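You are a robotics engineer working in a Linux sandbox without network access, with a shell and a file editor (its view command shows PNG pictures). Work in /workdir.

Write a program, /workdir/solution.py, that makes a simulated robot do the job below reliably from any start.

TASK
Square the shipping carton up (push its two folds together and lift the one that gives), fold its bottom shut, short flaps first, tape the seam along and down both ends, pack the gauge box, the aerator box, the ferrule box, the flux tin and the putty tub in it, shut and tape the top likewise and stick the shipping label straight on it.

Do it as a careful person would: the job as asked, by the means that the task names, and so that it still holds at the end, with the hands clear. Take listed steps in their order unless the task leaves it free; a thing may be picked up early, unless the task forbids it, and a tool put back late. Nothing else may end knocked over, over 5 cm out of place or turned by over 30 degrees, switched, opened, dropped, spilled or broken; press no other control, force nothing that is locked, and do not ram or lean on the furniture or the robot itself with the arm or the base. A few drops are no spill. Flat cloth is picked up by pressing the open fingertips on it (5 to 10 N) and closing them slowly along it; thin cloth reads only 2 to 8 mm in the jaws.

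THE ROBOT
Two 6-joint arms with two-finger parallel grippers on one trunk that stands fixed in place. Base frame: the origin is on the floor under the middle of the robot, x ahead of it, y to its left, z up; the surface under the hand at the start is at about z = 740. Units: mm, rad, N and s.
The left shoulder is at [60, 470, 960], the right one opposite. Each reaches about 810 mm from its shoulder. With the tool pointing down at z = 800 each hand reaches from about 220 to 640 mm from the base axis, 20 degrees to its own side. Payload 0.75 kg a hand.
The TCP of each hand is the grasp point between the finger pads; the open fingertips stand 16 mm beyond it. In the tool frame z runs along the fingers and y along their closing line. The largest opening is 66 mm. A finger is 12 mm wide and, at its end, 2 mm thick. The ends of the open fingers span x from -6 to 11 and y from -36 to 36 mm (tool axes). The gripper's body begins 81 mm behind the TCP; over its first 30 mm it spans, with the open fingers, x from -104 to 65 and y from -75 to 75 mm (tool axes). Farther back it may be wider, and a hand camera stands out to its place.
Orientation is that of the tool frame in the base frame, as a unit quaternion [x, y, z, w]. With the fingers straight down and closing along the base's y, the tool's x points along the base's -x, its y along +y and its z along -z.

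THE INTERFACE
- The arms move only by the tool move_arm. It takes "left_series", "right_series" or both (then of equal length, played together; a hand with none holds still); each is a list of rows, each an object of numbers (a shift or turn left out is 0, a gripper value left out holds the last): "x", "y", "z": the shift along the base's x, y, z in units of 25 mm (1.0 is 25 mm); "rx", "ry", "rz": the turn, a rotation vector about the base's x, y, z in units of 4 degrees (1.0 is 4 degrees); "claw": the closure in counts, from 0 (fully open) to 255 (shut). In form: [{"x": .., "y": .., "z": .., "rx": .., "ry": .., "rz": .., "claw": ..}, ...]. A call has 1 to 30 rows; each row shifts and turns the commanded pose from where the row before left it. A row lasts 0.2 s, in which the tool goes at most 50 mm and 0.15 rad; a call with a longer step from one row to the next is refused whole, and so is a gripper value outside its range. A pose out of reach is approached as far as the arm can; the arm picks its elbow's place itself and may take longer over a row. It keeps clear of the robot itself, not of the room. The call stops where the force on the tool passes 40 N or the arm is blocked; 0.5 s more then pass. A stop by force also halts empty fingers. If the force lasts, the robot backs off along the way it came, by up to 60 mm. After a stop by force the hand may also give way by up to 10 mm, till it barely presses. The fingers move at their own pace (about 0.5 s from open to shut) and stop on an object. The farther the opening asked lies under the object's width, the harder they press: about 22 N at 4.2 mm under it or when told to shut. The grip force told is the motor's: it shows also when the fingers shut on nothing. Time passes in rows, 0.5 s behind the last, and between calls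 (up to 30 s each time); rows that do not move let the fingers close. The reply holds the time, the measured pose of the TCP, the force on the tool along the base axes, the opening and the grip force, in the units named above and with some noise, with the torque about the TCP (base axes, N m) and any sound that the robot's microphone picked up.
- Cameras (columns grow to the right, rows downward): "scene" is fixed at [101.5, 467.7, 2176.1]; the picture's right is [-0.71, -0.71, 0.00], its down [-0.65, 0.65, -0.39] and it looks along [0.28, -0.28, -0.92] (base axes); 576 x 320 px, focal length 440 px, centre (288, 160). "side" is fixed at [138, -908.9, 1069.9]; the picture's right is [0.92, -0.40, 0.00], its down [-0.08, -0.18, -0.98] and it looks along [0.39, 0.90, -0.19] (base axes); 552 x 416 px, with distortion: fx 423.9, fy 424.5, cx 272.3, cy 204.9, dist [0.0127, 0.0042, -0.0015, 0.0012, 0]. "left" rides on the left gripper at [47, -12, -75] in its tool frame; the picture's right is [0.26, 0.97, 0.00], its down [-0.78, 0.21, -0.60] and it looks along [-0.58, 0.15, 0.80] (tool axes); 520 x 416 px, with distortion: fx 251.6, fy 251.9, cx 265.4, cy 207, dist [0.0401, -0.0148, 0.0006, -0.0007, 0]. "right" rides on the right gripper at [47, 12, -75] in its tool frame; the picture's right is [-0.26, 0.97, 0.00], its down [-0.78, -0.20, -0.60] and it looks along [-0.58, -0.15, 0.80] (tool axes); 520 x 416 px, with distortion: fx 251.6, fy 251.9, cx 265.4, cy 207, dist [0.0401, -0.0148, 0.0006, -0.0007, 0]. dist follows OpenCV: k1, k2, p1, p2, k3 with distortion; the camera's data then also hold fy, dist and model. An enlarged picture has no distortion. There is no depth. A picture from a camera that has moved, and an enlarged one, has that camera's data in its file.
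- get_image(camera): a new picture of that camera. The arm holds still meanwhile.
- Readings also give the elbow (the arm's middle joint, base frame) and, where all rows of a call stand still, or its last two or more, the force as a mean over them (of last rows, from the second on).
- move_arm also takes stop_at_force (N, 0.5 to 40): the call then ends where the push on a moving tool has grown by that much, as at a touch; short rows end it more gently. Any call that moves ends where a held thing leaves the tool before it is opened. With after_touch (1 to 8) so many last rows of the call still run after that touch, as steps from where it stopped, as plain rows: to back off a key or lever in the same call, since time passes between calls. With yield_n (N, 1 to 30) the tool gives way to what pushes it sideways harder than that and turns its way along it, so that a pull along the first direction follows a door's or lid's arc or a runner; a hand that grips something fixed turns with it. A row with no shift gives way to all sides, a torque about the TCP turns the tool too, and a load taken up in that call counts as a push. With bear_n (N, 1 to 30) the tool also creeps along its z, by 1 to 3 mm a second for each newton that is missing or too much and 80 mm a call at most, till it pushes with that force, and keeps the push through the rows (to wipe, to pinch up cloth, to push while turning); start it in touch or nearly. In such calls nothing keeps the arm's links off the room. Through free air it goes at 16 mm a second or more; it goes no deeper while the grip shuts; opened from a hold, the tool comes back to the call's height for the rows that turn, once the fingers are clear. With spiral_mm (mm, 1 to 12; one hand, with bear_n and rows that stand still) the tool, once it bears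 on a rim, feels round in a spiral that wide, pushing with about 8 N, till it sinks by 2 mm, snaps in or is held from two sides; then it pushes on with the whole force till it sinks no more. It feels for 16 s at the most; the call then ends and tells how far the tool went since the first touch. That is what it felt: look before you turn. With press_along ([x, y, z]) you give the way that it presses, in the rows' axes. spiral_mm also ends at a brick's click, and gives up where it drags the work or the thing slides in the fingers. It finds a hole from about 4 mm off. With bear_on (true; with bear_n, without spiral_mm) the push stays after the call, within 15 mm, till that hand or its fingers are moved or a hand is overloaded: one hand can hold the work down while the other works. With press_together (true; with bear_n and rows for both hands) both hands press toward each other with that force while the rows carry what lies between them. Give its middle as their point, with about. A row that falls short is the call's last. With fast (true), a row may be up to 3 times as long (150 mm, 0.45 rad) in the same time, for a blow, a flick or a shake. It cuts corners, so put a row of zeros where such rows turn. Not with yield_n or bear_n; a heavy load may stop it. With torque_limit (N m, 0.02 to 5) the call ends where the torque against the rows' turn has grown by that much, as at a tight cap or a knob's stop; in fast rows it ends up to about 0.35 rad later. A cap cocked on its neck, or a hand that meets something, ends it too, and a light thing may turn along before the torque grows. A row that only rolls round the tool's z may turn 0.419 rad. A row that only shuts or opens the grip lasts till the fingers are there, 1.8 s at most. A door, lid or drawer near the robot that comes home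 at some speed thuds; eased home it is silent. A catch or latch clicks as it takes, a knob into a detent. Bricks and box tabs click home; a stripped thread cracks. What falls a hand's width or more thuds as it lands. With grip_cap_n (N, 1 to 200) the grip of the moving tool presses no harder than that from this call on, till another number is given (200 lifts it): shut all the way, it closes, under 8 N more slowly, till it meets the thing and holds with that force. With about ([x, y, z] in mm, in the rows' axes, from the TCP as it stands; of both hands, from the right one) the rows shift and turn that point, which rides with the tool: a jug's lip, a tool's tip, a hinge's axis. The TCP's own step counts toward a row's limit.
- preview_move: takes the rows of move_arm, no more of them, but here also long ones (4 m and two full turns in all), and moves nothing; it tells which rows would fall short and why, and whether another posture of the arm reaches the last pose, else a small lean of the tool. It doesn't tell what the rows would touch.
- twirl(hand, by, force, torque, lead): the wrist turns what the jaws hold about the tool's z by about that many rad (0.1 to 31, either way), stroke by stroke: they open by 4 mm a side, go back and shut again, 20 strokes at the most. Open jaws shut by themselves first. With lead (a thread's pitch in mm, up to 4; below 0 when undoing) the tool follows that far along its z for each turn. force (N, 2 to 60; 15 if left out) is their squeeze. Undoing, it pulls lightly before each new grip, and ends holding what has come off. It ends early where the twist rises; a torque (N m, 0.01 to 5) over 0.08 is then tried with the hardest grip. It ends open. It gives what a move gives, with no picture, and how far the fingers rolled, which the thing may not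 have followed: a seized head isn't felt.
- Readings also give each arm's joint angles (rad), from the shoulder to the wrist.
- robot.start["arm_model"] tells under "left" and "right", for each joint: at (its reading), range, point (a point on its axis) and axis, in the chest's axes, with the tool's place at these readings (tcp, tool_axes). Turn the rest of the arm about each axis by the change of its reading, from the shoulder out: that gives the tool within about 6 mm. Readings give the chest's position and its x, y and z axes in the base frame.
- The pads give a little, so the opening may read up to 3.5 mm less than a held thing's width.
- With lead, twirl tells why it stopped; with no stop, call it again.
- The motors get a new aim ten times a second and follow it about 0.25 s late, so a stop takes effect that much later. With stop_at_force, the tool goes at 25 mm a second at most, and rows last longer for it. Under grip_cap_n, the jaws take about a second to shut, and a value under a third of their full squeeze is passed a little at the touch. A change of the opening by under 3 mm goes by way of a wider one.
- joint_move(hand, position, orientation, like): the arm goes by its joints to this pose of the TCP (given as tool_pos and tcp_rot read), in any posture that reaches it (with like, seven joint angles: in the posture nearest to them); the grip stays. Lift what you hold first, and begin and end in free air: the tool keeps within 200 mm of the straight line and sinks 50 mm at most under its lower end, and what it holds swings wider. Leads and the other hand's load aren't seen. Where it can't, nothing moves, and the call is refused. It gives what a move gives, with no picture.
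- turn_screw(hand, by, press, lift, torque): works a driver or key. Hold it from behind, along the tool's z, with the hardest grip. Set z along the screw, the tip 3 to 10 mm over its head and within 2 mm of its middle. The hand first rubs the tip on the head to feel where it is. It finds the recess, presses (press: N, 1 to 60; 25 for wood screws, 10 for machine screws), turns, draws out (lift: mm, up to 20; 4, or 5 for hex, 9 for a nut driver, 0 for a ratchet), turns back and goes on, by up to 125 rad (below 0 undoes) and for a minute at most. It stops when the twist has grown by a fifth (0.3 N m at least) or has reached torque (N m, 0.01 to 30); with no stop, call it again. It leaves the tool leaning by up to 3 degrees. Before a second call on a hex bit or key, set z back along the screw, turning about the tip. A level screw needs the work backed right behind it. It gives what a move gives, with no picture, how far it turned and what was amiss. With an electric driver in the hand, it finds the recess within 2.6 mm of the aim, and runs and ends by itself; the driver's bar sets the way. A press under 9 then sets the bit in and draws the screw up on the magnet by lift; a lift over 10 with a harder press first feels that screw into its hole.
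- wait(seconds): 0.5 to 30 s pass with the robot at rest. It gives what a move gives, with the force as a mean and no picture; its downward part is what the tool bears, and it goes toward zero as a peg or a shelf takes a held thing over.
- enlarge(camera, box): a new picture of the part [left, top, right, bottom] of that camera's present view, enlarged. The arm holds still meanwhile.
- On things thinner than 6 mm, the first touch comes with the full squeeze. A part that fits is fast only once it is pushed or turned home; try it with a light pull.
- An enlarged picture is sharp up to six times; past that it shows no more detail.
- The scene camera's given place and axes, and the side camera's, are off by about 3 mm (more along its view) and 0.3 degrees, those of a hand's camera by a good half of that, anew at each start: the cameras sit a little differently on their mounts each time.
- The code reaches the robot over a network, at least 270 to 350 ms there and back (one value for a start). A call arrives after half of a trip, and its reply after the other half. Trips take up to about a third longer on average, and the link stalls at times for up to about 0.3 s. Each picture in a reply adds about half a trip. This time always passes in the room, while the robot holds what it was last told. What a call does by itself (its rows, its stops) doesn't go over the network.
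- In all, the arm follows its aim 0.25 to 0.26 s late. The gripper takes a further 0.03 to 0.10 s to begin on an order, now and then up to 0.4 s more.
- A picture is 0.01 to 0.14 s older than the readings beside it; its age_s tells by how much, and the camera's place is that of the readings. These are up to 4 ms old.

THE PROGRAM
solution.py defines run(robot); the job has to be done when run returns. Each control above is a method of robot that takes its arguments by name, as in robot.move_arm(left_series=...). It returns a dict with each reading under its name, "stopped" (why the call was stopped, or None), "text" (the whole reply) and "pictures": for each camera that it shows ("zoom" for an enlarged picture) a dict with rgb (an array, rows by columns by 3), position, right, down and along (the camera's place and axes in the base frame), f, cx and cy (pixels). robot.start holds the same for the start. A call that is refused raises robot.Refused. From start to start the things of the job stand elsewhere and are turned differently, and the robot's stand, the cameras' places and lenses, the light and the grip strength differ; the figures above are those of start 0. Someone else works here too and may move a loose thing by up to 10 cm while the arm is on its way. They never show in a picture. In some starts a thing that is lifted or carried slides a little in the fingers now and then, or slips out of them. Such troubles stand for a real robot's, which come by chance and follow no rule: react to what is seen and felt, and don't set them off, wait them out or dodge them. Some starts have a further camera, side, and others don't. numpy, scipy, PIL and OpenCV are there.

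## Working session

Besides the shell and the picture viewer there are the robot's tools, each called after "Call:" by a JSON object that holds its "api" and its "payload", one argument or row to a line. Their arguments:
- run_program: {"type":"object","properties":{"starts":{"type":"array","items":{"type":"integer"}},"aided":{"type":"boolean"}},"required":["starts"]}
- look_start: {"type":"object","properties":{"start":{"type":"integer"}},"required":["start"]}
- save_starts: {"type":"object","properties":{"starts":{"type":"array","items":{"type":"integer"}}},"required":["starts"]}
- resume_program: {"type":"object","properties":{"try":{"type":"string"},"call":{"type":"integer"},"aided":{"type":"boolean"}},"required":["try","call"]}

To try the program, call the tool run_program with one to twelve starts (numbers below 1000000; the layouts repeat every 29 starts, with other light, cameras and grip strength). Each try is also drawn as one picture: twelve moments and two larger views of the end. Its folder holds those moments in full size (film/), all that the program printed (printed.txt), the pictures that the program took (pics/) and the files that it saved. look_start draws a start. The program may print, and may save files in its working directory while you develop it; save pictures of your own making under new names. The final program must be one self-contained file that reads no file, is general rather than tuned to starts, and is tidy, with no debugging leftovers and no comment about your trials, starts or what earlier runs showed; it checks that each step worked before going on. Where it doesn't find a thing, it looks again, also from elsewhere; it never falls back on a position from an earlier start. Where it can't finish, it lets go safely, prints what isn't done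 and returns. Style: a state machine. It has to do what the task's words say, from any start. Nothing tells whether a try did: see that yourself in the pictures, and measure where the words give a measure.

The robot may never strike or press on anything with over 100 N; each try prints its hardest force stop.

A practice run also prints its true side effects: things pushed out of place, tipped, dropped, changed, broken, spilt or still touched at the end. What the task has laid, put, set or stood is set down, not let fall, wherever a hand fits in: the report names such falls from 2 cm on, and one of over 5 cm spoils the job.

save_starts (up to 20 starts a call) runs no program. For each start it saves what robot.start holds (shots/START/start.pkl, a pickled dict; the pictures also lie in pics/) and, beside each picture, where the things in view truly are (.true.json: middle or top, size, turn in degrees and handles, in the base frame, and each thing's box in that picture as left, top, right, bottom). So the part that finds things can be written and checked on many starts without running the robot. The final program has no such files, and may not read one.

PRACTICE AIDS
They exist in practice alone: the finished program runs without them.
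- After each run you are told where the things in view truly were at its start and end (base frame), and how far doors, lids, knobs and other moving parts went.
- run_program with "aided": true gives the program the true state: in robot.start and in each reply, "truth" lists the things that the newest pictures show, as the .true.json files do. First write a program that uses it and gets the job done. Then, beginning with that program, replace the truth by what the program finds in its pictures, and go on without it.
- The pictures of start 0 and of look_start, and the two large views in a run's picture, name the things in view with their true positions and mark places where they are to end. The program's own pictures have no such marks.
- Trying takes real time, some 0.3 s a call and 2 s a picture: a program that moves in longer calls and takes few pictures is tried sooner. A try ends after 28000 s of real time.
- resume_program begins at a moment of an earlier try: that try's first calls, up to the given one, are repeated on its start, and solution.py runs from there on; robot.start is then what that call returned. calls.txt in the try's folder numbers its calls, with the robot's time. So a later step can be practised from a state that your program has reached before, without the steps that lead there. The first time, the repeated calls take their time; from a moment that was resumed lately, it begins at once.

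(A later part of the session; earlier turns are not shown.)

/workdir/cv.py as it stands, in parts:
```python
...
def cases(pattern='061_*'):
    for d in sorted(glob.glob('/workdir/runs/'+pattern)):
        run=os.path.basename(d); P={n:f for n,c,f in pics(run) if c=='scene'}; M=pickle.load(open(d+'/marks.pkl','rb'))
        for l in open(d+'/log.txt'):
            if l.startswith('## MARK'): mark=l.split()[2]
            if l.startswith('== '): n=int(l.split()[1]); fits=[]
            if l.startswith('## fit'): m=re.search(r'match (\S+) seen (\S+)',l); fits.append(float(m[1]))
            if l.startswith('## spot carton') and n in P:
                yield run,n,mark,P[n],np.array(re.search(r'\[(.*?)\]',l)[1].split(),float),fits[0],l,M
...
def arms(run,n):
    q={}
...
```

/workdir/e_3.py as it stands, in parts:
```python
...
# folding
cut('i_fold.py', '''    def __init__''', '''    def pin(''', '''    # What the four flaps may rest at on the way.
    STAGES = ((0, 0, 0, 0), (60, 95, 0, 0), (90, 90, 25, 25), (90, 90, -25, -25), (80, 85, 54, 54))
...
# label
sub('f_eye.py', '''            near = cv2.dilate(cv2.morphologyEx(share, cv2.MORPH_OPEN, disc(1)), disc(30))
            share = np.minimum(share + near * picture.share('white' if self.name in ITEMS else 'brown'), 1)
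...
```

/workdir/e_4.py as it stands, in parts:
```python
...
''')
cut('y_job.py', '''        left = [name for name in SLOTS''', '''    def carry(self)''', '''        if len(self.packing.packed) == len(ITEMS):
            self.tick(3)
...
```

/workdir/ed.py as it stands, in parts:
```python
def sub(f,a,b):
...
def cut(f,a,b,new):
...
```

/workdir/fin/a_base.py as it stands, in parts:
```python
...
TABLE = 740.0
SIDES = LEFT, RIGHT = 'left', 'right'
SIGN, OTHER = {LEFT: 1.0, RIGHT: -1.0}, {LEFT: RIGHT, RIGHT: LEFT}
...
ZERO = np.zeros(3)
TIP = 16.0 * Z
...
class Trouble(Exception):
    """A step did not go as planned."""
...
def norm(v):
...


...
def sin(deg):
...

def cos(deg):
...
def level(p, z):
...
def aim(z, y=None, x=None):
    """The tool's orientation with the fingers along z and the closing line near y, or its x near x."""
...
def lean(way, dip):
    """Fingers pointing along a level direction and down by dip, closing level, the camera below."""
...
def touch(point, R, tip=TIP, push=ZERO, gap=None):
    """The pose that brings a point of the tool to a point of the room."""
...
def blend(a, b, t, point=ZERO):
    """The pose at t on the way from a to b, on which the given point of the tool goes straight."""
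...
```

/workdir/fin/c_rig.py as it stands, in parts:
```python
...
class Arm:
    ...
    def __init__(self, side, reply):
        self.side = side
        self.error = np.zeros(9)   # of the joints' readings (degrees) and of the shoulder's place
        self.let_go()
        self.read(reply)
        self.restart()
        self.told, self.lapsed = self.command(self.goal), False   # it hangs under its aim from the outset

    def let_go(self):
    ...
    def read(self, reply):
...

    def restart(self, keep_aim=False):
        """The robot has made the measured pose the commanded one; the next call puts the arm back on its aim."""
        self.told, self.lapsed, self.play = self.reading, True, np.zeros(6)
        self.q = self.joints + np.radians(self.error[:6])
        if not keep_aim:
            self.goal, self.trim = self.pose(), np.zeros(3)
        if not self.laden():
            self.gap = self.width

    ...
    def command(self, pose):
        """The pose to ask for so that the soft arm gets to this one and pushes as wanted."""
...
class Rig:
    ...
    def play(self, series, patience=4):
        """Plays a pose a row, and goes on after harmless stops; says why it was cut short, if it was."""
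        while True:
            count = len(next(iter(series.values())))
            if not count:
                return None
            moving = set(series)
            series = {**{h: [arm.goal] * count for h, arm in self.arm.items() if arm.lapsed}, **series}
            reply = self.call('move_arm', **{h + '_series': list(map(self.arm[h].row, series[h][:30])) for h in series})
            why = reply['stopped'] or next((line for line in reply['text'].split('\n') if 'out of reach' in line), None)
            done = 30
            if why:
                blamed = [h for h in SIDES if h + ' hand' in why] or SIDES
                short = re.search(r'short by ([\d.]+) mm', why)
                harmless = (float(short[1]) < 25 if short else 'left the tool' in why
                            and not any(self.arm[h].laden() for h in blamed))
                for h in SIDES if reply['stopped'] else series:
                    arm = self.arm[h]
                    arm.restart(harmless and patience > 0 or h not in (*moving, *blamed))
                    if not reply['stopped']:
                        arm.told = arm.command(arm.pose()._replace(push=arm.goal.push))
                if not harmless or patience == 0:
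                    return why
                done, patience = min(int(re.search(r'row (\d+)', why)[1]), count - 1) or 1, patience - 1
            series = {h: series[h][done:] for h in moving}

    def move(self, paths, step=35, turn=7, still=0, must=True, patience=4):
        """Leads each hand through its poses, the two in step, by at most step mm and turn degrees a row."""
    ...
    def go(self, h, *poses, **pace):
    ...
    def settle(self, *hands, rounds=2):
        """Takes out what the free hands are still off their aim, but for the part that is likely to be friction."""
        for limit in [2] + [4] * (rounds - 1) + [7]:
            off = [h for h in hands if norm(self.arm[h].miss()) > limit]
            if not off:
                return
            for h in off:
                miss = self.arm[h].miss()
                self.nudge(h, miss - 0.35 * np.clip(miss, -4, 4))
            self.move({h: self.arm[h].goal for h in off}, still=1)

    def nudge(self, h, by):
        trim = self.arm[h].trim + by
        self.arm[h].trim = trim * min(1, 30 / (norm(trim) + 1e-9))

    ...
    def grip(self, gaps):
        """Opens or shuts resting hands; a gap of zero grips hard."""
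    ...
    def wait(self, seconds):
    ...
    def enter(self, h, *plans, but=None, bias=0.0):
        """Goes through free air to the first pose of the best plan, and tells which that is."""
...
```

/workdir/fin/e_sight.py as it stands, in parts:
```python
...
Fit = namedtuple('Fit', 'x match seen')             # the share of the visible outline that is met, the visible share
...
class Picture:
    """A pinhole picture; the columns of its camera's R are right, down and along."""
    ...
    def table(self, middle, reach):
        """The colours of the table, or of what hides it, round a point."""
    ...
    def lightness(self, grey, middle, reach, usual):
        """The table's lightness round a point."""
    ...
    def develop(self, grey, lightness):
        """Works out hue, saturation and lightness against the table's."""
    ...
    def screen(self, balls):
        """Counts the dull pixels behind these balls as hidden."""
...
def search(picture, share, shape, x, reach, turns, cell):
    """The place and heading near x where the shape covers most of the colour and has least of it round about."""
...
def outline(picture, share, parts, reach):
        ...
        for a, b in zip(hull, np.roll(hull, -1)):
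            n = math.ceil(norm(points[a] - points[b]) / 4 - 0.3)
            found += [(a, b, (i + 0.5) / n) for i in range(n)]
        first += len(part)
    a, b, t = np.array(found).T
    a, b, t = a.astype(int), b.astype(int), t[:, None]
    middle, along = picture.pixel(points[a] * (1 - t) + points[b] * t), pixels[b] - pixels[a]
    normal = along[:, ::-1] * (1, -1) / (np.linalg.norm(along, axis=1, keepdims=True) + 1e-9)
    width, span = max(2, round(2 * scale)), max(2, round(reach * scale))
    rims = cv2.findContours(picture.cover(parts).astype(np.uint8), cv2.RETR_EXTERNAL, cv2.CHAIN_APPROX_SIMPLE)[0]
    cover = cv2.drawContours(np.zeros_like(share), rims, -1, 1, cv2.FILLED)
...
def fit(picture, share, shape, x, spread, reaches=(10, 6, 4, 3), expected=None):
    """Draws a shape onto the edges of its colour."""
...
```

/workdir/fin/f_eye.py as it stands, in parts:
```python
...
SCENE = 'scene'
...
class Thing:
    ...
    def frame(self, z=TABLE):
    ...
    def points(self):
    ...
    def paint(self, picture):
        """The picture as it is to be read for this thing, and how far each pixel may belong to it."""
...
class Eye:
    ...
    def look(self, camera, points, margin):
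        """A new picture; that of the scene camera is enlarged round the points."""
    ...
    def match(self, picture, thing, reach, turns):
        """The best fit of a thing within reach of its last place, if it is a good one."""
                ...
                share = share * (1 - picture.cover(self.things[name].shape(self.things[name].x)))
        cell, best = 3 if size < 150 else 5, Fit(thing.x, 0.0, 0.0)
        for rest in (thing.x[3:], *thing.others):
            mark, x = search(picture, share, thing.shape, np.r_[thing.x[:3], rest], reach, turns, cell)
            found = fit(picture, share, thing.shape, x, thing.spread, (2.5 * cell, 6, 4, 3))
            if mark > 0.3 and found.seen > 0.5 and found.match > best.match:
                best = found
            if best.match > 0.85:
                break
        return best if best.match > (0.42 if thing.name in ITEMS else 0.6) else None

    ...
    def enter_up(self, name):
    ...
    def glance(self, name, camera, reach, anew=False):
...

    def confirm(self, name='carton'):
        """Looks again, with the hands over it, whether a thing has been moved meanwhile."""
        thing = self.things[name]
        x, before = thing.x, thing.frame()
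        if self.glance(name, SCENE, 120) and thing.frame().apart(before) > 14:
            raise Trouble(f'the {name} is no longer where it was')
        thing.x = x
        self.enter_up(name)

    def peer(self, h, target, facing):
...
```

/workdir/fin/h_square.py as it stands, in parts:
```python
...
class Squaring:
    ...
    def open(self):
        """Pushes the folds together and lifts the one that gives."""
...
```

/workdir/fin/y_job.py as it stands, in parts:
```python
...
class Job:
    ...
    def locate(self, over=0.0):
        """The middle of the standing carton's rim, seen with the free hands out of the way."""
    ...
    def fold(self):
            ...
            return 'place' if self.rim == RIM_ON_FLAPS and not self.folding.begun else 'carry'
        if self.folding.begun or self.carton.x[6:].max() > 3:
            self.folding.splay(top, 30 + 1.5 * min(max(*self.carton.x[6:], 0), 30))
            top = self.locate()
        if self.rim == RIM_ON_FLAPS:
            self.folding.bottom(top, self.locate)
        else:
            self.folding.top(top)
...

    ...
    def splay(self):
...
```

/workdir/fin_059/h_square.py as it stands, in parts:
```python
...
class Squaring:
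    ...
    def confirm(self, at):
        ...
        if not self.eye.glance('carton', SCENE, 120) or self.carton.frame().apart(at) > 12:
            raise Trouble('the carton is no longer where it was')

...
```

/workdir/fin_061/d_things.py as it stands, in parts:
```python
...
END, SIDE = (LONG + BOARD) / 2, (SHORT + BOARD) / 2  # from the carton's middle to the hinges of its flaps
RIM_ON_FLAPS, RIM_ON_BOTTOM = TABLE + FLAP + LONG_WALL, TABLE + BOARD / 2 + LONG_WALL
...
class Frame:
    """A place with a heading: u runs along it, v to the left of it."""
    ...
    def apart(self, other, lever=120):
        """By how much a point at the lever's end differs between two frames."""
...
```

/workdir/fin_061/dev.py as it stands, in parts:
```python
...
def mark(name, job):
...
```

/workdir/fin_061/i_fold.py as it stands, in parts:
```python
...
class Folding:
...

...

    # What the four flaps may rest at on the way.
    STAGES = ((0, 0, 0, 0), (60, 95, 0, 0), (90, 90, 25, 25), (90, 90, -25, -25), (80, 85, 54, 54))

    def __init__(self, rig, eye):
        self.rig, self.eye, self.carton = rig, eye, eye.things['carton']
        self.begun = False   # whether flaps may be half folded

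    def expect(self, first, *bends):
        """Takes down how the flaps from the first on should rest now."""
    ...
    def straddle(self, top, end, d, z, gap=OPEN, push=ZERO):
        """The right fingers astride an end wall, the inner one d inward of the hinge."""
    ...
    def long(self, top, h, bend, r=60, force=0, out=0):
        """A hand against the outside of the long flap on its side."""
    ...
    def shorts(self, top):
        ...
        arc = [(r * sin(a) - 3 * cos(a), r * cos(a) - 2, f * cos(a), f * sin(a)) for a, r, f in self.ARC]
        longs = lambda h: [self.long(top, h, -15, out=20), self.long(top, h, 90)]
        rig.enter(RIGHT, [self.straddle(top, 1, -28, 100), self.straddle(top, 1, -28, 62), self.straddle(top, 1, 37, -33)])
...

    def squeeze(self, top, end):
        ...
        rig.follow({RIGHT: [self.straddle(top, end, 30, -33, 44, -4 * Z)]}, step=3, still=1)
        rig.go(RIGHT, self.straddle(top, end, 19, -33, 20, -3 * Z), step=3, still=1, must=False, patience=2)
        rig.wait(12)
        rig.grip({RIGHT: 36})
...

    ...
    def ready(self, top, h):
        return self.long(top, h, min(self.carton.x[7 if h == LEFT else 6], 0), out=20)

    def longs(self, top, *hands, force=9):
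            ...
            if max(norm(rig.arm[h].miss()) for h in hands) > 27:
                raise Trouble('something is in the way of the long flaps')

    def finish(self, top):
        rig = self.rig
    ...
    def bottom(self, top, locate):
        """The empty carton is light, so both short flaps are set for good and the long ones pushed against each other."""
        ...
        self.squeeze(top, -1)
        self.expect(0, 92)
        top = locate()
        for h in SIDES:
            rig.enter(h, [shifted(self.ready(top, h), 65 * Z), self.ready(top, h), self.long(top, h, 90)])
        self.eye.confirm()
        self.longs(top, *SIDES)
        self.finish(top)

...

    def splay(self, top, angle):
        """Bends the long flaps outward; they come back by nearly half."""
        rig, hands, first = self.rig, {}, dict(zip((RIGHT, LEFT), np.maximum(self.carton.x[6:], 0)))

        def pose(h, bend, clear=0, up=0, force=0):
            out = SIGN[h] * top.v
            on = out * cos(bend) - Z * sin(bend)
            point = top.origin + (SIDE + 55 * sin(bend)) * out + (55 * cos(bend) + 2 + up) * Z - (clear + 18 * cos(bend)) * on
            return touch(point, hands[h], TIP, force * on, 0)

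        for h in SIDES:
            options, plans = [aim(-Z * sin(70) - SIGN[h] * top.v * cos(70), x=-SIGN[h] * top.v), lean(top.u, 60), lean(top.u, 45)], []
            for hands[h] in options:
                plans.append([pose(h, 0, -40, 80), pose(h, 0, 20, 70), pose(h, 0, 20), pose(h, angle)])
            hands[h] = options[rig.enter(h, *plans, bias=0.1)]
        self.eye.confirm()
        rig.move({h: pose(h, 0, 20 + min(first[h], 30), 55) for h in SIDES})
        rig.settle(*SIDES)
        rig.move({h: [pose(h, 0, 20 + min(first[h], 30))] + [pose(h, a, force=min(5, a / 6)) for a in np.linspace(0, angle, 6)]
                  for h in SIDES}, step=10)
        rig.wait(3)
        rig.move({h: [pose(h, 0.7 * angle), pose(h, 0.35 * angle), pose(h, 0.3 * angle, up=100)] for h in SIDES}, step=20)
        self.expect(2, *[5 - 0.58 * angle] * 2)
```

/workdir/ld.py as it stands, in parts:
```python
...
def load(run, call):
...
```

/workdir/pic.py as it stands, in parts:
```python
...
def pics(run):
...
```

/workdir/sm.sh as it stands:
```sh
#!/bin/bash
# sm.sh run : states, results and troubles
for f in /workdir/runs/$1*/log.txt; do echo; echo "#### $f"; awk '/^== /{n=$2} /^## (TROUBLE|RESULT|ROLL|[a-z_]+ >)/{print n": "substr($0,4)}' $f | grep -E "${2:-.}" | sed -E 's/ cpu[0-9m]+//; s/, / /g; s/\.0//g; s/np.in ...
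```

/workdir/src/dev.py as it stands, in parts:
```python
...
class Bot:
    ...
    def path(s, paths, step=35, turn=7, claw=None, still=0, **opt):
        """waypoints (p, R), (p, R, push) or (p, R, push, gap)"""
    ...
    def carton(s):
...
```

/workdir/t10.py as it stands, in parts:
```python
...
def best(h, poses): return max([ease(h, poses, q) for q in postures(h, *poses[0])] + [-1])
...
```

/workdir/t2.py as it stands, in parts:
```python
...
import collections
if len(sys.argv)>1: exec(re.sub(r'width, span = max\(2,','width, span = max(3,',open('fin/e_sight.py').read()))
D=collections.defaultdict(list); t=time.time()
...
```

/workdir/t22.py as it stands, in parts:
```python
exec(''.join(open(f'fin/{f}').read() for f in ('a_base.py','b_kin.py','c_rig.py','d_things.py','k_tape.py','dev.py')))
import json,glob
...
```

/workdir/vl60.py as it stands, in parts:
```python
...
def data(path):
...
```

```bash
cd /workdir; (python3 dry2.py $(seq 15 28) | grep -v JUMP > dryB.txt &) ; cat > t4.py <<'E'
exec(open('cv.py').read())
import collections
old=outline
exec(re.sub(r'width, span = max\(2,','width, span = max(3,',open('fin/e_sight.py').read())); new=outline
D=collections.defaultdict(list)
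for d in sorted(glob.glob('/workdir/runs/061_*')):
    run=os.path.basename(d); P={n:f for n,c,f in pics(run) if c=='scene'}; M=pickle.load(open(d+'/marks.pkl','rb'))
    for l in open(d+'/log.txt'):
        if l.startswith('## MARK'): mark=l.split()[2]
        if l.startswith('== '): n=int(l.split()[1])
        m=re.match(r'## spot (.*?) True \[(.*?)\] true (\[.*?\]|None) (\S+)',l)
        if m and n in P and mark[:4] in('clea','pack','take','slid','squa'):
            name=m[1]; x=np.array(m[2].split(),float); job=pickle.loads(M[mark])[0]; th=job.eye.things[name]
            if len(x)>4 or len(th.x)!=len(x): continue
            p=Picture(data(P[n])); grey,usual=job.eye.table[SCENE]; p.develop(grey,min(max(p.lightness(grey,x,150,usual),.7*usual),1.15*usual)); p.screen(arms(run,n)); th.x=x; q,share=th.paint(p); out=[]
            for outline in old,new: out.append(fit(q,share,th.shape,x,th.spread,(8,6,4,3)))
            D[name].append((out[0].match,out[1].match,out[1].seen,norm(out[0].x[:2]-out[1].x[:2]),norm(x[:2]-out[1].x[:2])))
for k,v in D.items():
    a=np.array(v); print(k,len(a),*[np.percentile(a[:,i],(0,10,50)).round(2).tolist() for i in range(3)],a[:,3:].max(0).round(1))
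E
python3 t4.py
```

```text
carton 166 [0.65, 0.76, 0.95] [0.66, 0.8, 0.98] [0.59, 0.76, 0.93] [1.2 2.5]
gauge box 40 [0.56, 0.68, 0.86] [0.56, 0.68, 0.86] [0.44, 0.65, 0.81] [0.1 1.1]
aerator box 35 [0.56, 0.7, 1.0] [0.56, 0.7, 0.98] [0.6, 0.62, 0.82] [0.1 0.2]
ferrule box 49 [0.4, 0.63, 0.98] [0.41, 0.63, 0.97] [0.44, 0.71, 0.95] [0.4 6.4]
flux tin 37 [0.59, 0.97, 1.0] [0.59, 0.97, 1.0] [0.4, 0.68, 0.81] [0.3 3. ]
putty tub 38 [0.82, 0.86, 0.93] [0.82, 0.83, 0.92] [0.57, 0.79, 0.98] [0.5 0.5]
gun 14 [0.69, 0.7, 0.85] [0.69, 0.71, 0.85] [0.5, 0.56, 0.8] [0.2 0.3]
label 4 [0.98, 0.98, 0.98] [0.98, 0.98, 0.98] [1.0, 1.0, 1.0] [0.  0.1]
```

```bash
cd /workdir; cat > e1.py <<'E'
from ed import *
sub('e_sight.py',"width, span = max(2, round(2 * scale))","width, span = max(3, round(2 * scale))")
f='f_eye.py'
sub(f,"""        cell, best = 3 if size < 150 else 5, Fit(thing.x, 0.0, 0.0)
""","""        cell, best = 3 if size < 150 else 5, Fit(thing.x, 0.0, 1.0)
        worth = lambda found: found.match * found.seen + 0.45 * (1 - found.seen)
""")
sub(f,"if mark > 0.3 and found.seen > 0.5 and found.match > best.match:","if mark > 0.3 and found.seen > 0.38 and worth(found) > worth(best) + 0.03:")
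sub(f,"            if best.match > 0.85:\n","            if best.match > 0.85 and best.seen > 0.5:\n")
sub(f,"""        x, before = thing.x, thing.frame()
        if self.glance(name, SCENE, 120) and thing.frame().apart(before) > 14:
            raise Trouble(f'the {name} is no longer where it was')
        thing.x = x
        self.enter_up(name)
""","""        as_it_was = copy.copy(thing)
        as_it_was.others = ()
        found = self.match(self.look(SCENE, thing.points(), 140), as_it_was, 120, range(-24, 25, 4))
        if found and Frame(level(found.x, TABLE), found.x[2]).apart(thing.frame()) > 14:
            raise Trouble(f'the {name} is no longer where it was')
""")
sub(f,"""    def confirm(self, name='carton'):
        \"\"\"Looks again, with the hands over it, whether a thing has been moved meanwhile.\"\"\"
        thing = self.things[name]
""","""    def confirm(self):
        \"\"\"Looks again, with the hands over it, whether the carton has been moved meanwhile.\"\"\"
        thing = self.things['carton']
""")
sub(f,"raise Trouble(f'the {name} is no longer where it was')","raise Trouble('the carton is no longer where it was')")
sub('i_fold.py',"STAGES = ((0, 0, 0, 0), (60, 95, 0, 0),","STAGES = ((0, 0, 0, 0), (0, 0, -58, -58), (60, 95, 0, 0),")
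E
python3 e1.py; ./sm.sh 061_start9 | tail -14 | cut -c1-210; n=$(./sm.sh 061_start9 | grep "in the way of" | head -1 | cut -d: -f1); ./lg.sh 061_start9 $((n-30)) $((n+1)) | sed -E 's/ trim\[[^]]*\]//g' | cut -c1-200
```

```text
557: pack > pack 03:23 [389 54 -1 92 1 -1 -57 -62] bb=90 bt=-57 fb=90 ft=-56 lb=90 lw=88 rb=90 [[394 -30 792] 179 90]
581: pack > pack 03:24 [389 54 -1 92 0 -1 -58 -61] bb=90 bt=-57 fb=90 ft=-56 lb=90 lw=88 rb=90 [[394 -30 792] 179 90]
605: pack > pack 03:25 [389 54 -1 92 0 -1 -58 -61] bb=90 bt=-57 fb=90 ft=-56 lb=90 lw=88 rb=90 [[394 -30 792] 179 90]
606: pack > carry 03:25 [389 54 -1 92 0 -1 -58 -61] bb=90 bt=-57 fb=90 ft=-56 lb=90 lw=88 rb=90 [[394 -30 792] 179 90]
622: carry > carry 03:26 [405 -95 -28 92 0 -1 -15 -15] bb=90 bt=-10 fb=90 ft=-8 lb=90 lw=88 rb=90 [[367 -168 792] 151 90]
628: carry > fold 03:26 [402 -93 -29 92 0 -1 -8 -11] bb=90 bt=-10 fb=90 ft=-8 lb=90 lw=88 rb=90 [[367 -168 792] 151 90]
661: TROUBLE fold something is in the way of the long flaps bb=90 bt=69 fb=90 ft=90 lb=90 lt=90 lw=88 rb=90 rt=90 [[361 -149 792] 152 90]
681: TROUBLE fold a move was cut short: stopped in row 1 (left hand): the arm was blocked (hand on the other arm); the commanded p bb=90 bt=20 fb=90 ft=50 lb=90 lt=88 lw=88 rb=90 rt=87 [[361
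696: TROUBLE fold a move was cut short: stopped in row 1 (left hand): the arm was blocked (hand on the other arm); the commanded p bb=90 bt=20 fb=90 ft=50 lb=90 lt=88 lw=88 rb=90 rt=87 [[361
710: TROUBLE fold a move was cut short: stopped in row 2 (left hand): the arm was blocked (hand on the other arm); the commanded p bb=90 bt=20 fb=90 ft=50 lb=90 lt=88 lw=88 rb=90 rt=87 [[361
728: TROUBLE fold a move was cut short: stopped in row 1 (left hand): the arm was blocked (hand on the other arm); the commanded p bb=90 bt=20 fb=90 ft=50 lb=90 lt=88 lw=88 rb=90 rt=87 [[361
743: TROUBLE fold a move was cut short: stopped in row 1 (left hand): the arm was blocked (hand on the other arm); the commanded p bb=90 bt=20 fb=90 ft=50 lb=90 lt=88 lw=88 rb=90 rt=87 [[361
760: TROUBLE fold a move was cut short: left hand out of reach approached as far as the arm can: row 1 (row 1: the arm would meet bb=90 bt=20 fb=90 ft=50 lb=90 lt=88 lw=88 rb=90 rt=87 [[361 
765: TROUBLE fold the left arm cannot get there: it found no way there; nothing moved bb=90 bt=20 fb=90 ft=50 lb=90 lt=88 lw=88 rb=90 rt=87 [[361 -149 792] 152 90]

631 27 r t1446.3 | r p[581 -160 944] miss[-0 -2 -0] r0 F[-12 -6 -1] w65.8
632 25 l t1452.2 | l p[272 18 988] miss[2 1 4] r1 F[-1 7 0] w63.1
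633 3 l t1454.1 | l p[273 16 989] miss[1 3 4] r1 F[-0 7 0] w9.7
634 enlarge scene |## spot carton True [402.1 -93.3 -28.5 92.1 0.4 -0.8 -7.4 -11.2] true [367.0, -168.0, 792.0] 151.0 bb=90 bt=-10 fb=90 ft=-8 lb=90 lw=88 rb=90 
635 4 lr t1456.6 | l p[303 10 909] miss[1 -2 2] r0 F[-2 7 1] w9.7 | r p[579 -157 905] miss[-2 3 1] r0 F[3 0 4] w65.8
636 2 lr t1457.9 | l p[304 6 912] miss[-1 2 -1] r1 F[-3 8 1] w9.7 | r p[575 -152 903] miss[2 -3 3] r0 F[4 1 1] w65.8
637 2 lr t1459.2 | l p[304 8 909] miss[-1 0 2] r0 F[1 -5 1] w9.7 | r p[576 -151 907] miss[1 -3 -2] r0 F[-12 -6 -3] w65.8
638 2 lr t1460.5 | l p[319 1 912] miss[-1 -1 -1] r0 F[-5 9 0] push[1 -0 0] w9.8 | r p[563 -146 904] miss[-0 -0 1] r0 F[14 6 -1] push[-1 0 0] w65.7
639 3 lr t1462.0 | l p[343 -11 904] miss[-2 -2 -1] r1 F[-6 10 2] push[3 -2 -2] w9.8 | r p[535 -132 896] miss[2 -1 2] r1 F[13 3 2] push[-3 2 -2] w65.2
640 3 lr t1463.5 | l p[362 -21 885] miss[-5 -0 -2] r1 F[-3 6 7] push[3 -2 -4] w9.8 | r p[516 -122 878] miss[1 1 -1] r1 F[11 3 2] push[-3 2 -4] w65.1
641 3 lr t1465.0 | l p[361 -19 856] miss[-3 -3 5] r1 F[2 -4 8] push[2 -1 -7] w9.7 | r p[506 -116 849] miss[9 -4 6] r2 F[0 -1 7] push[-2 1 -7] w66.0
642 2 lr t1466.2 | l p[345 -18 838] miss[8 -0 8] r1 F[2 -3 9] push[-0 0 -9] w9.7 | r p[514 -118 835] miss[7 -6 5] r3 F[-10 -3 4] push[0 -0 -9] w66.0
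643 4 l t1467.9 | l p[354 -12 834] miss[-9 -3 3] r1 F[8 -9 17] push[-0 0 -16] w9.7
644 3 r t1469.4 | r p[518 -123 822] miss[2 -1 3] r1 F[-0 4 5] push[3 -1 -7] w66.0
645 3 r t1470.9 | r p[523 -127 811] miss[-3 4 -0] r1 F[-2 3 6] push[4 -2 -5] w66.0
646 5 r t1472.8 | r p[509 -119 803] miss[7 -2 8] r2 F[6 5 2] push[0 -0 -4] w44.2
647 2 r t1474.3 | r p[510 -119 803] miss[6 -2 8] r1 F[2 2 2] push[0 -0 -3] w23.5 | !! stopped in row 2 (right hand): the held thing left the tool; the commanded pose is now the measured one
648 1 lr t1475.9 | l p[348 -8 833] miss[-3 -6 4] r2 F[4 -2 3] push[-0 0 -16] w9.7 | r p[510 -115 815] miss[5 -6 -4] r1 F[4 5 0] push[0 -0 -3] w20.2
649 wait t1488.8
650 3 r t1490.5 | r p[513 -115 820] miss[3 -6 -9] r1 F[3 5 -1] push[0 -0 -3] w36.8
651 12 r t1493.7 | r p[526 -121 983] miss[-6 -2 -14] r1 F[1 1 -3] w65.7
652 13 r t1497.2 | r p[302 -166 914] miss[-4 -4 -16] r1 F[1 -0 3] w39.7
653 2 r t1498.5 | r p[297 -170 899] miss[1 -0 -0] r1 F[0 0 2] w39.7
654 14 r t1502.2 | r p[333 -103 890] miss[1 -2 -0] r1 F[-5 -7 4] push[2 4 -4] w39.8
655 11 r t1505.3 | r p[341 -90 851] miss[-0 -1 -2] r2 F[-2 2 17] push[0 0 -16] w39.7
656 11 l t1508.6 | l p[294 7 972] miss[0 6 -13] r1 F[1 -4 -3] w9.7
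657 9 l t1511.3 | l p[429 39 910] miss[-6 2 -15] r1 F[1 0 5] w0.1
658 2 l t1512.6 | l p[428 38 907] miss[-5 3 -12] r3 F[7 -5 10] w0.1
659 2 l t1513.9 | l p[429 38 908] miss[-6 3 -13] r5 F[7 -6 16] w0.1
660 2 l t1515.2 | l p[429 38 908] miss[-6 3 -13] r5 F[6 -3 18] w0.1
661 15 l t1519.0 | l p[369 -37 878] miss[22 7 17] r2 F[-0 8 5] push[-2 -4 -4] w0.1 |## TROUBLE fold something is in the way of the long flaps bb=90 bt=69 fb=90 ft=90 lb=90 lt=90 lw=88 rb=90 rt=90 [[36
662 enlarge side |## bb=90 bt=69 fb=90 ft=90 lb=90 lt=90 lw=88 rb=90 rt=90 [[361.0, -149.0, 792.0], 152.0, 90]
```

```bash
cd /workdir; cat > t5.py <<'E'
import re,glob,numpy as np
for f in sorted(glob.glob('runs/06[01]_*/log.txt')):
    pend={}; n=0; lastz={}
    for l in open(f):
        if l.startswith('== '): n=int(l.split()[1])
        m=re.match(r'   ([lr]) p\[(.*?)\] miss\[(.*?)\] r(\d+) trim\[(.*?)\] F\[(.*?)\] push\[(.*?)\]',l)
        if m:
            h=m[1]; p,miss,trim,F,push=(np.array(m[i].split(),float) for i in (2,3,5,6,7))
            if h in pend and n>pend[h][0] and not push.any() and np.abs(F).max()<9 and np.abs(miss).max()<40 and p[2]>lastz.get(h,(0,))[0]+25:
                n0,why,pz,t0=pend.pop(h); print(f[5:16],n0,n,h,why,'push',pz,'off',(miss+trim-t0*(trim==t0).all()).astype(int))
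            lastz[h]=p[2],push[2],trim
        if '!! stopped' in l:
            w=re.search(r'\((\w+) hand\): (?:the )?(\w+ \w+)',l)
            if w:
              for h in 'lr': pend[h]=n,('own ' if w[1][0]==h else 'oth ')+w[2],*lastz[h][1:]
E
python3 t5.py | sort -k5,7 | cut -c1-90 | head -70
```

```text
061_start13 178 181 l oth arm was push -18.0 off [ -7   4 -14]
061_start9/ 681 686 r oth arm was push -5.0 off [ -1  -3 -14]
061_start9/ 696 701 r oth arm was push 0.0 off [ -2  -5 -13]
061_start9/ 710 715 r oth arm was push 0.0 off [ -3  -5 -11]
061_start9/ 728 733 r oth arm was push -5.0 off [ -2  -2 -11]
061_start9/ 743 748 r oth arm was push 0.0 off [ -4  -2 -13]
060_start1/ 230 243 l oth force on push 0.0 off [-4 -3  9]
060_start1/ 319 320 l oth force on push -9.0 off [  6   5 -10]
060_start4/ 303 304 r oth force on push -9.0 off [  0  -3 -10]
061_start30 188 193 r oth force on push -16.0 off [-5  0 -8]
060_start0/ 238 243 l oth held thing push -16.0 off [  4   6 -11]
060_start0/ 250 260 l oth held thing push 0.0 off [ 1  2 -5]
060_start0/ 608 616 l oth held thing push -16.0 off [ 4  4 -1]
060_start5/ 290 295 l oth held thing push -16.0 off [  1   3 -11]
060_start5/ 303 314 l oth held thing push 0.0 off [-3  1 -5]
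061_start10 263 268 l oth held thing push -16.0 off [ -1   4 -10]
061_start11 188 189 l oth held thing push 0.0 off [-1  3 -9]
061_start11 192 196 l oth held thing push 0.0 off [ -2   1 -12]
061_start12 265 270 l oth held thing push -16.0 off [  6   4 -13]
061_start12 282 289 l oth held thing push 0.0 off [ 0  2 -3]
061_start13 212 213 l oth held thing push 0.0 off [-4  4  5]
061_start14 156 196 l oth held thing push 0.0 off [-3 -2  0]
061_start14 197 250 r oth held thing push 0.0 off [-1  0 -3]
061_start14 283 285 l oth held thing push -18.0 off [-4  4 -9]
061_start14 307 313 l oth held thing push 0.0 off [ -2   2 -11]
061_start30 236 238 l oth held thing push -18.0 off [-4  4 -7]
061_start30 321 328 l oth held thing push 0.0 off [-1  1 -3]
061_start30 635 644 l oth held thing push -16.0 off [ 4  5 -6]
061_start31 158 159 l oth held thing push 0.0 off [ 0  4 -3]
061_start33 242 247 l oth held thing push -16.0 off [  0   5 -20]
061_start33 259 266 l oth held thing push 0.0 off [-2  1 -5]
061_start7/ 208 209 l oth held thing push 0.0 off [ 2  6 20]
061_start8/ 247 251 l oth held thing push -16.0 off [  4  11 -12]
061_start8/ 263 270 l oth held thing push 0.0 off [-1  2 -2]
061_start9/ 135 141 r oth held thing push 0.0 off [-1 -2 -6]
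061_start9/ 351 358 l oth held thing push 0.0 off [ 1  0 -4]
061_start9/ 647 656 l oth held thing push -16.0 off [  0   6 -13]
061_start13 178 181 r own arm was push -3.0 off [ -2  -4 -15]
061_start9/ 681 683 l own arm was push -5.0 off [ -3   4 -18]
061_start9/ 696 698 l own arm was push 0.0 off [ -3   4 -16]
061_start9/ 710 712 l own arm was push 0.0 off [ -2   4 -14]
061_start9/ 728 730 l own arm was push -5.0 off [ -2   4 -14]
061_start9/ 743 745 l own arm was push 0.0 off [ -1   6 -14]
060_start1/ 230 231 r own force on push 0.0 off [-2 -1 -3]
060_start1/ 319 320 r own force on push -9.0 off [ 1  0 -9]
060_start4/ 303 304 l own force on push -9.0 off [  7   7 -10]
061_start30 188 205 l own force on push 0.0 off [ 0  2 -1]
060_start0/ 250 254 r own held thing push -3.0 off [ 2 -1  3]
060_start0/ 608 612 r own held thing push -3.0 off [-7 -3 -9]
060_start5/ 303 307 r own held thing push -3.0 off [ 3 -2  5]
061_start10 263 283 r own held thing push -3.0 off [-1 -1  5]
061_start11 192 193 r own held thing push 0.0 off [ -1 -10 -15]
061_start12 265 274 r own held thing push -3.0 off [ 3 -2  0]
061_start12 282 286 r own held thing push -3.0 off [ -7  -4 -17]
061_start13 212 216 r own held thing push -16.0 off [ -9  -2 -14]
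061_start14 156 164 r own held thing push 0.0 off [ -4  -2 -20]
061_start14 197 208 l own held thing push 0.0 off [ 0  0 -2]
061_start14 283 288 r own held thing push -16.0 off [-1 -1 -4]
061_start14 307 310 r own held thing push -9.0 off [ -5  -1 -15]
061_start30 236 241 r own held thing push -16.0 off [-4  2 -7]
061_start30 321 325 r own held thing push -3.0 off [  1  -6 -18]
061_start30 635 639 r own held thing push -3.0 off [ -7  -1 -10]
061_start31 158 162 r own held thing push -16.0 off [ -5  -1 -16]
061_start33 259 263 r own held thing push -3.0 off [  2  -4 -18]
061_start7/ 208 239 r own held thing push -16.0 off [-2  1  5]
061_start8/ 247 255 r own held thing push -3.0 off [-2  3  1]
061_start8/ 263 267 r own held thing push -3.0 off [  0  -7 -14]
061_start9/ 135 140 l own held thing push 0.0 off [ -4   1 -13]
061_start9/ 351 355 r own held thing push -3.0 off [-1 -3 -8]
061_start9/ 647 651 r own held thing push -3.0 off [ -6  -2 -14]
```

```bash
cd /workdir; cat > e1.py <<'E'
from ed import *
f='c_rig.py'
sub(f,"""        self.restart()
        self.told, self.lapsed = self.command(self.goal), False   # it hangs under its aim from the outset
""","""        self.restart(sag=1)
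        self.lapsed = False
""")
sub(f,"""    def restart(self, keep_aim=False):
        \"\"\"The robot has made the measured pose the commanded one; the next call puts the arm back on its aim.\"\"\"
        self.told, self.lapsed, self.play = self.reading, True, np.zeros(6)
        self.q = self.joints + np.radians(self.error[:6])
        if not keep_aim:
            self.goal, self.trim = self.pose(), np.zeros(3)
""","""    def restart(self, keep_aim=False, sag=0.7, push=ZERO):
        \"\"\"Reckons the commanded pose from where the arm has sagged to; the next call puts the arm back on its aim.\"\"\"
        self.lapsed, self.play, self.q = True, np.zeros(6), self.joints + np.radians(self.error[:6])
        if not keep_aim:
            self.goal, self.trim = self.pose(), np.zeros(3)
        self.told = blend(self.reading, self.command(self.pose()._replace(push=push)), sag)
""")
sub(f,"""                    arm = self.arm[h]
                    arm.restart(harmless and patience > 0 or h not in (*moving, *blamed))
                    if not reply['stopped']:
                        arm.told = arm.command(arm.pose()._replace(push=arm.goal.push))
""","""                    arm, keep_aim = self.arm[h], harmless and patience > 0 or h not in (*moving, *blamed)
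                    if reply['stopped']:
                        arm.restart(keep_aim)
                    else:
                        arm.restart(keep_aim, 1, arm.goal.push if keep_aim else ZERO)
""")
cut(f,"        for limit in [2] + [4]","    def nudge(","""        for limit in [2] + [4] * (rounds - 1) + [7]:
            off = {h: (self.arm[h].miss(), self.arm[h].trim) for h in hands if norm(self.arm[h].miss()) > limit}
            if not off:
                return
            for h, (miss, _) in off.items():
                self.nudge(h, miss - 0.35 * np.clip(miss, -4, 4))
            self.move({h: self.arm[h].goal for h in off}, still=1)
            for h, (miss, trim) in off.items():
                if norm(self.arm[h].miss()) > max(8, 0.8 * norm(miss)):   # it has met something
                    self.arm[h].trim, hands = trim, [k for k in hands if k != h]

""")
f='i_fold.py'
sub(f,"""        rig.go(RIGHT, self.straddle(top, end, 19, -33, 20, -3 * Z), step=3, still=1, must=False, patience=2)
""","""        rig.grip({RIGHT: 20})
""")
sub(f,"""        self.begun = False   # whether flaps may be half folded
""","""        self.begun = False     # whether flaps may be half folded
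        self.covered = False   # whether a long flap lies over the short ones
""")
sub(f,"return self.long(top, h, min(self.carton.x[7 if h == LEFT else 6], 0), out=20)","return self.long(top, h, min(self.carton.x[7 if h == LEFT else 6], 0), out=32)")
sub(f,"self.long(top, h, -15, out=20)","self.long(top, h, -12, out=32)")
sub(f,"""                raise Trouble('something is in the way of the long flaps')
""","""                raise Trouble('something is in the way of the long flaps')
            self.covered = True
""")
sub(f,"""        self.begun = False
        self.expect(0, *self.STAGES[-1])
""","""        self.begun = self.covered = False
        self.expect(0, *self.STAGES[-1])
""")
sub(f,"""        self.expect(0, 92)
        top = locate()
        for h in SIDES:
""","""        self.expect(0, 92)
        self.both_longs(locate())

    def both_longs(self, top):
        rig = self.rig
        for h in SIDES:
""")
cut(f,"    def splay(self, top, angle):",None,'''    def splay(self, top, angle):
        """Bends the long flaps outward; they come back by nearly half."""
        rig, hands, leaning = self.rig, {}, np.clip(self.carton.x[6:].max(), 8 * self.begun, 25)
        dip, inside = 70 - 0.6 * leaning, 20 + 1.4 * leaning

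        def pose(h, bend, clear=0, up=0, force=0):
            out = SIGN[h] * top.v
            on = out * cos(bend) - Z * sin(bend)
            point = top.origin + (SIDE + 55 * sin(bend)) * out + (55 * cos(bend) + 2 + up) * Z - (clear + 18 * cos(bend)) * on
            return touch(point, hands[h], TIP, force * on, 0)

        for h in SIDES:
            inward, plans = -SIGN[h] * top.v, []
            options = [aim(inward * cos(dip) - Z * sin(dip), x=inward), lean(top.u, 60), lean(top.u, 45)]
            for hands[h] in options:
                plans.append([pose(h, 0, -40, 80), pose(h, 0, inside, 70), pose(h, 0, inside), pose(h, angle)])
            hands[h] = options[rig.enter(h, *plans, bias=0.1)]
        self.eye.confirm()
        rig.move({h: pose(h, 0, inside, 55) for h in SIDES})
        rig.settle(*SIDES)
        rig.move({h: [pose(h, 0, inside)] + [pose(h, a, force=min(5, a / 6)) for a in np.linspace(0, angle, 6)]
                  for h in SIDES}, step=10)
        rig.wait(3)
        rig.move({h: [pose(h, 0.7 * angle), pose(h, 0.35 * angle), pose(h, 0.3 * angle, up=100)] for h in SIDES}, step=20)
        self.expect(2, *[5 - 0.58 * angle] * 2)
''')
f='y_job.py'
sub(f,"""        if self.folding.begun or self.carton.x[6:].max() > 3:
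            self.folding.splay(top, 30 + 1.5 * min(max(*self.carton.x[6:], 0), 30))
            top = self.locate()
        if self.rim == RIM_ON_FLAPS:
            self.folding.bottom(top, self.locate)
""","""        if not self.folding.covered and (self.folding.begun or self.carton.x[6:].max() > 3):
            self.folding.splay(top, 30 + 1.5 * min(max(*self.carton.x[6:], 0), 25))
            top = self.locate()
        if self.folding.covered:
            self.folding.both_longs(top)
        elif self.rim == RIM_ON_FLAPS:
            self.folding.bottom(top, self.locate)
""")
E
python3 e1.py; cat dryB.txt | cut -c1-220; ./sm.sh 061_start33 . 420 | tail -26 | grep -E "ROLL|inspect|tape >" | cut -c1-420
```

```text
748: ROLL -119 2 -45 r; -117 1 -30 r; -117 1 -11 r; -113 3 6 ; -104 3 15 ; -92 -3 15 r; -67 -3 15 r; -47 -1 15 r; -23 0 14 rr
759: ROLL 25 -1 14 rr; 63 -4 7 r; 107 -2 5 rr; 131 -2 3 r; 141 -2 -8 ; 120 0 -7 r; 120 1 -20 ; 119 -1 -35 rSNAPr
761: ROLL 157 5 -41 ; 183 1 1 
764: tape > stow_gun 03:37 [397 -93 -28 92 90 81 79 90] bb=90 bt=90 fb=90 ft=90 lb=90 lt=96 lw=88 rb=90 rt=90 [[368 -171 792] 152 90]
773: stow_gun > inspect 03:38 [397 -93 -28 92 90 81 79 90] bb=90 bt=90 fb=90 ft=90 lb=90 lt=96 lw=88 rb=90 rt=90 [[368 -171 792] 152 90]
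787: RESULT inspect ((0.8070175438596491) [(40) (40)]) 
787: inspect > take_gun 03:38 [398 -95 -28 92 90 81 81 90] bb=90 bt=90 fb=90 ft=90 lb=90 lt=96 lw=88 rb=90 rt=90 [[368 -171 792] 152 90]
821: ROLL -121 2 -44 r; -121 1 -31 r; -121 0 -10 r; -115 4 8 ; -105 2 15 r; -92 -1 16 r; -68 -1 15 r; -46 0 15 rr; -23 0 15 r
832: ROLL 21 -3 15 rr; 66 -1 10 rr; 106 -1 8 rr; 140 -5 -4 ; 136 0 -7 ; 117 1 -8 r; 117 2 -19 ; 116 0 -34 rSNAPr
834: ROLL 151 5 -40 ; 183 0 1 
837: tape > stow_gun 03:42 [398 -94 -28 92 90 81 79 90] bb=90 bt=90 fb=90 ft=90 lb=90 lt=96 lw=88 rb=90 rt=90 [[371 -174 792] 152 90]
846: stow_gun > inspect 03:43 [398 -94 -28 92 90 81 79 90] bb=90 bt=90 fb=90 ft=90 lb=90 lt=96 lw=88 rb=90 rt=90 [[371 -174 792] 152 90]
860: RESULT inspect ((0.8157894736842105) [(40) (40)]) 
860: inspect > take_label 03:43 [401 -97 -28 92 90 80 80 90] bb=90 bt=90 fb=90 ft=90 lb=90 lt=96 lw=88 rb=90 rt=90 [[371 -174 792] 152 90]
```

```bash
cd /workdir; ls; wc -l fin/*.py; cat dryB.txt | tail -40
```

```text
__pycache__
bendlog.py
cal.pkl
cv.py
data
dry.py
dry2.py
dry60.py
dryA.txt
dryB.txt
dryr.py
e1.py
e_1.py
e_2.py
e_3.py
e_4.py
e_5.py
e_6.py
ed.py
exp
fin
fin_059
fin_060
fin_061
last.sh
ld.py
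lg.sh
m.png
m0.png
m1.png
m2.png
mk.sh
mk2.sh
mon.sh
mont.py
pic.py
pics
resume.txt
runs
shots
sm.sh
solution.py
src
start0
t1.py
t10.py
t11.py
t12.py
t13.py
t14.py
t15.py
t16.py
t17.py
t18.py
t19.py
t2.py
t20.py
t21.py
t22.py
t23.py
t24.py
t25.py
t26.py
t27.py
t28.py
t29.py
t3.py
t30.py
t31.py
t32.py
t33.py
t34.py
t35.py
t36.py
t37.py
t38.py
t39.py
t4.py
t40.py
t5.py
t50.py
t6.py
t60.py
t61.py
t62.py
t7.py
t8.py
t9.py
t_look.py
tl.py
trimstat.py
vl.py
vl60.py
   132 fin/a_base.py
   109 fin/b_kin.py
   339 fin/c_rig.py
   102 fin/d_things.py
    91 fin/dev.py
   193 fin/e_sight.py
   268 fin/f_eye.py
   241 fin/g_items.py
   266 fin/h_square.py
   151 fin/i_fold.py
    73 fin/j_turn.py
   146 fin/k_tape.py
    88 fin/l_label.py
   228 fin/y_job.py
  2427 total
15 t1176 pu[423, 397] fe[415, 313] site[488, -7, -87] negrtake_label | square(r:gun=2) fold(arms=3) fold2(arms=3)
16 t1223 fl[340, 488] fe[340, 404] pu[412, 440] site[480, -40, -97] | fold(arms=3) take_gun(r:gun=3) fold2(arms=3)
17 t1175 fe[383, 397] site[480, 50, -104] | fold(arms=3) take_gun(r:gun=3) fold2(arms=3)
18 t1177 ga[340, 294] fl[476, 378] site[480, -40, -97] | fold(arms=3) take_gun(r:gun=3) fold2(arms=3)
19 t1240 ga[428, 296] pu[388, 380] fe[588, 380] site[480, -40, -90] | fold(arms=3) fold2(arms=3)
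20 t1218 ga[395, 388] pu[387, 292] fe[579, 388] site[480, 20, -90] | fold(arms=3) fold2(arms=3)
21 t1201 ga[300, 392] pu[300, 296] site[480, 20, -90] negrtake_label | fold(arms=3) take_gun(r:gun=3) fold2(arms=3)
22 t1236 ga[318, 332] fl[398, 332] pu[502, 464] site[480, 20, -90] | fold(arms=3) take_gun(r:gun=3) fold2(arms=3)
23 t1244 ga[393, 331] pu[473, 343] fe[321, 319] site[480, 50, -104] | fold(arms=3) take_gun(r:gun=3) fold2(arms=3)
24 t1279 ga[338, 303] fl[418, 303] pu[498, 303] ae[338, 303] site[435, -40, -90] negrtake_label | fold(arms=3) fold2(arms=3)
25 t1233 ga[314, 439] fe[314, 343] site[480, 20, -90] | fold(arms=3) fold2(arms=3)
26 t1194 ga[291, 432] pu[379, 432] site[443, 22, -84] | square(liml=-0.11) stand(liml=-0.09) fold(arms=3) fold2(arms=3)
27 t1234 ae[340, 527] ga[340, 431] fe[340, 335] site[480, 50, -97] | fold(arms=3) take_gun(r:gun=3) fold2(arms=3)
28 t1192 fl[282, 514] site[465, 50, -104] negrtake_label | fold(arms=3) take_gun(r:gun=3) fold2(arms=3)
```

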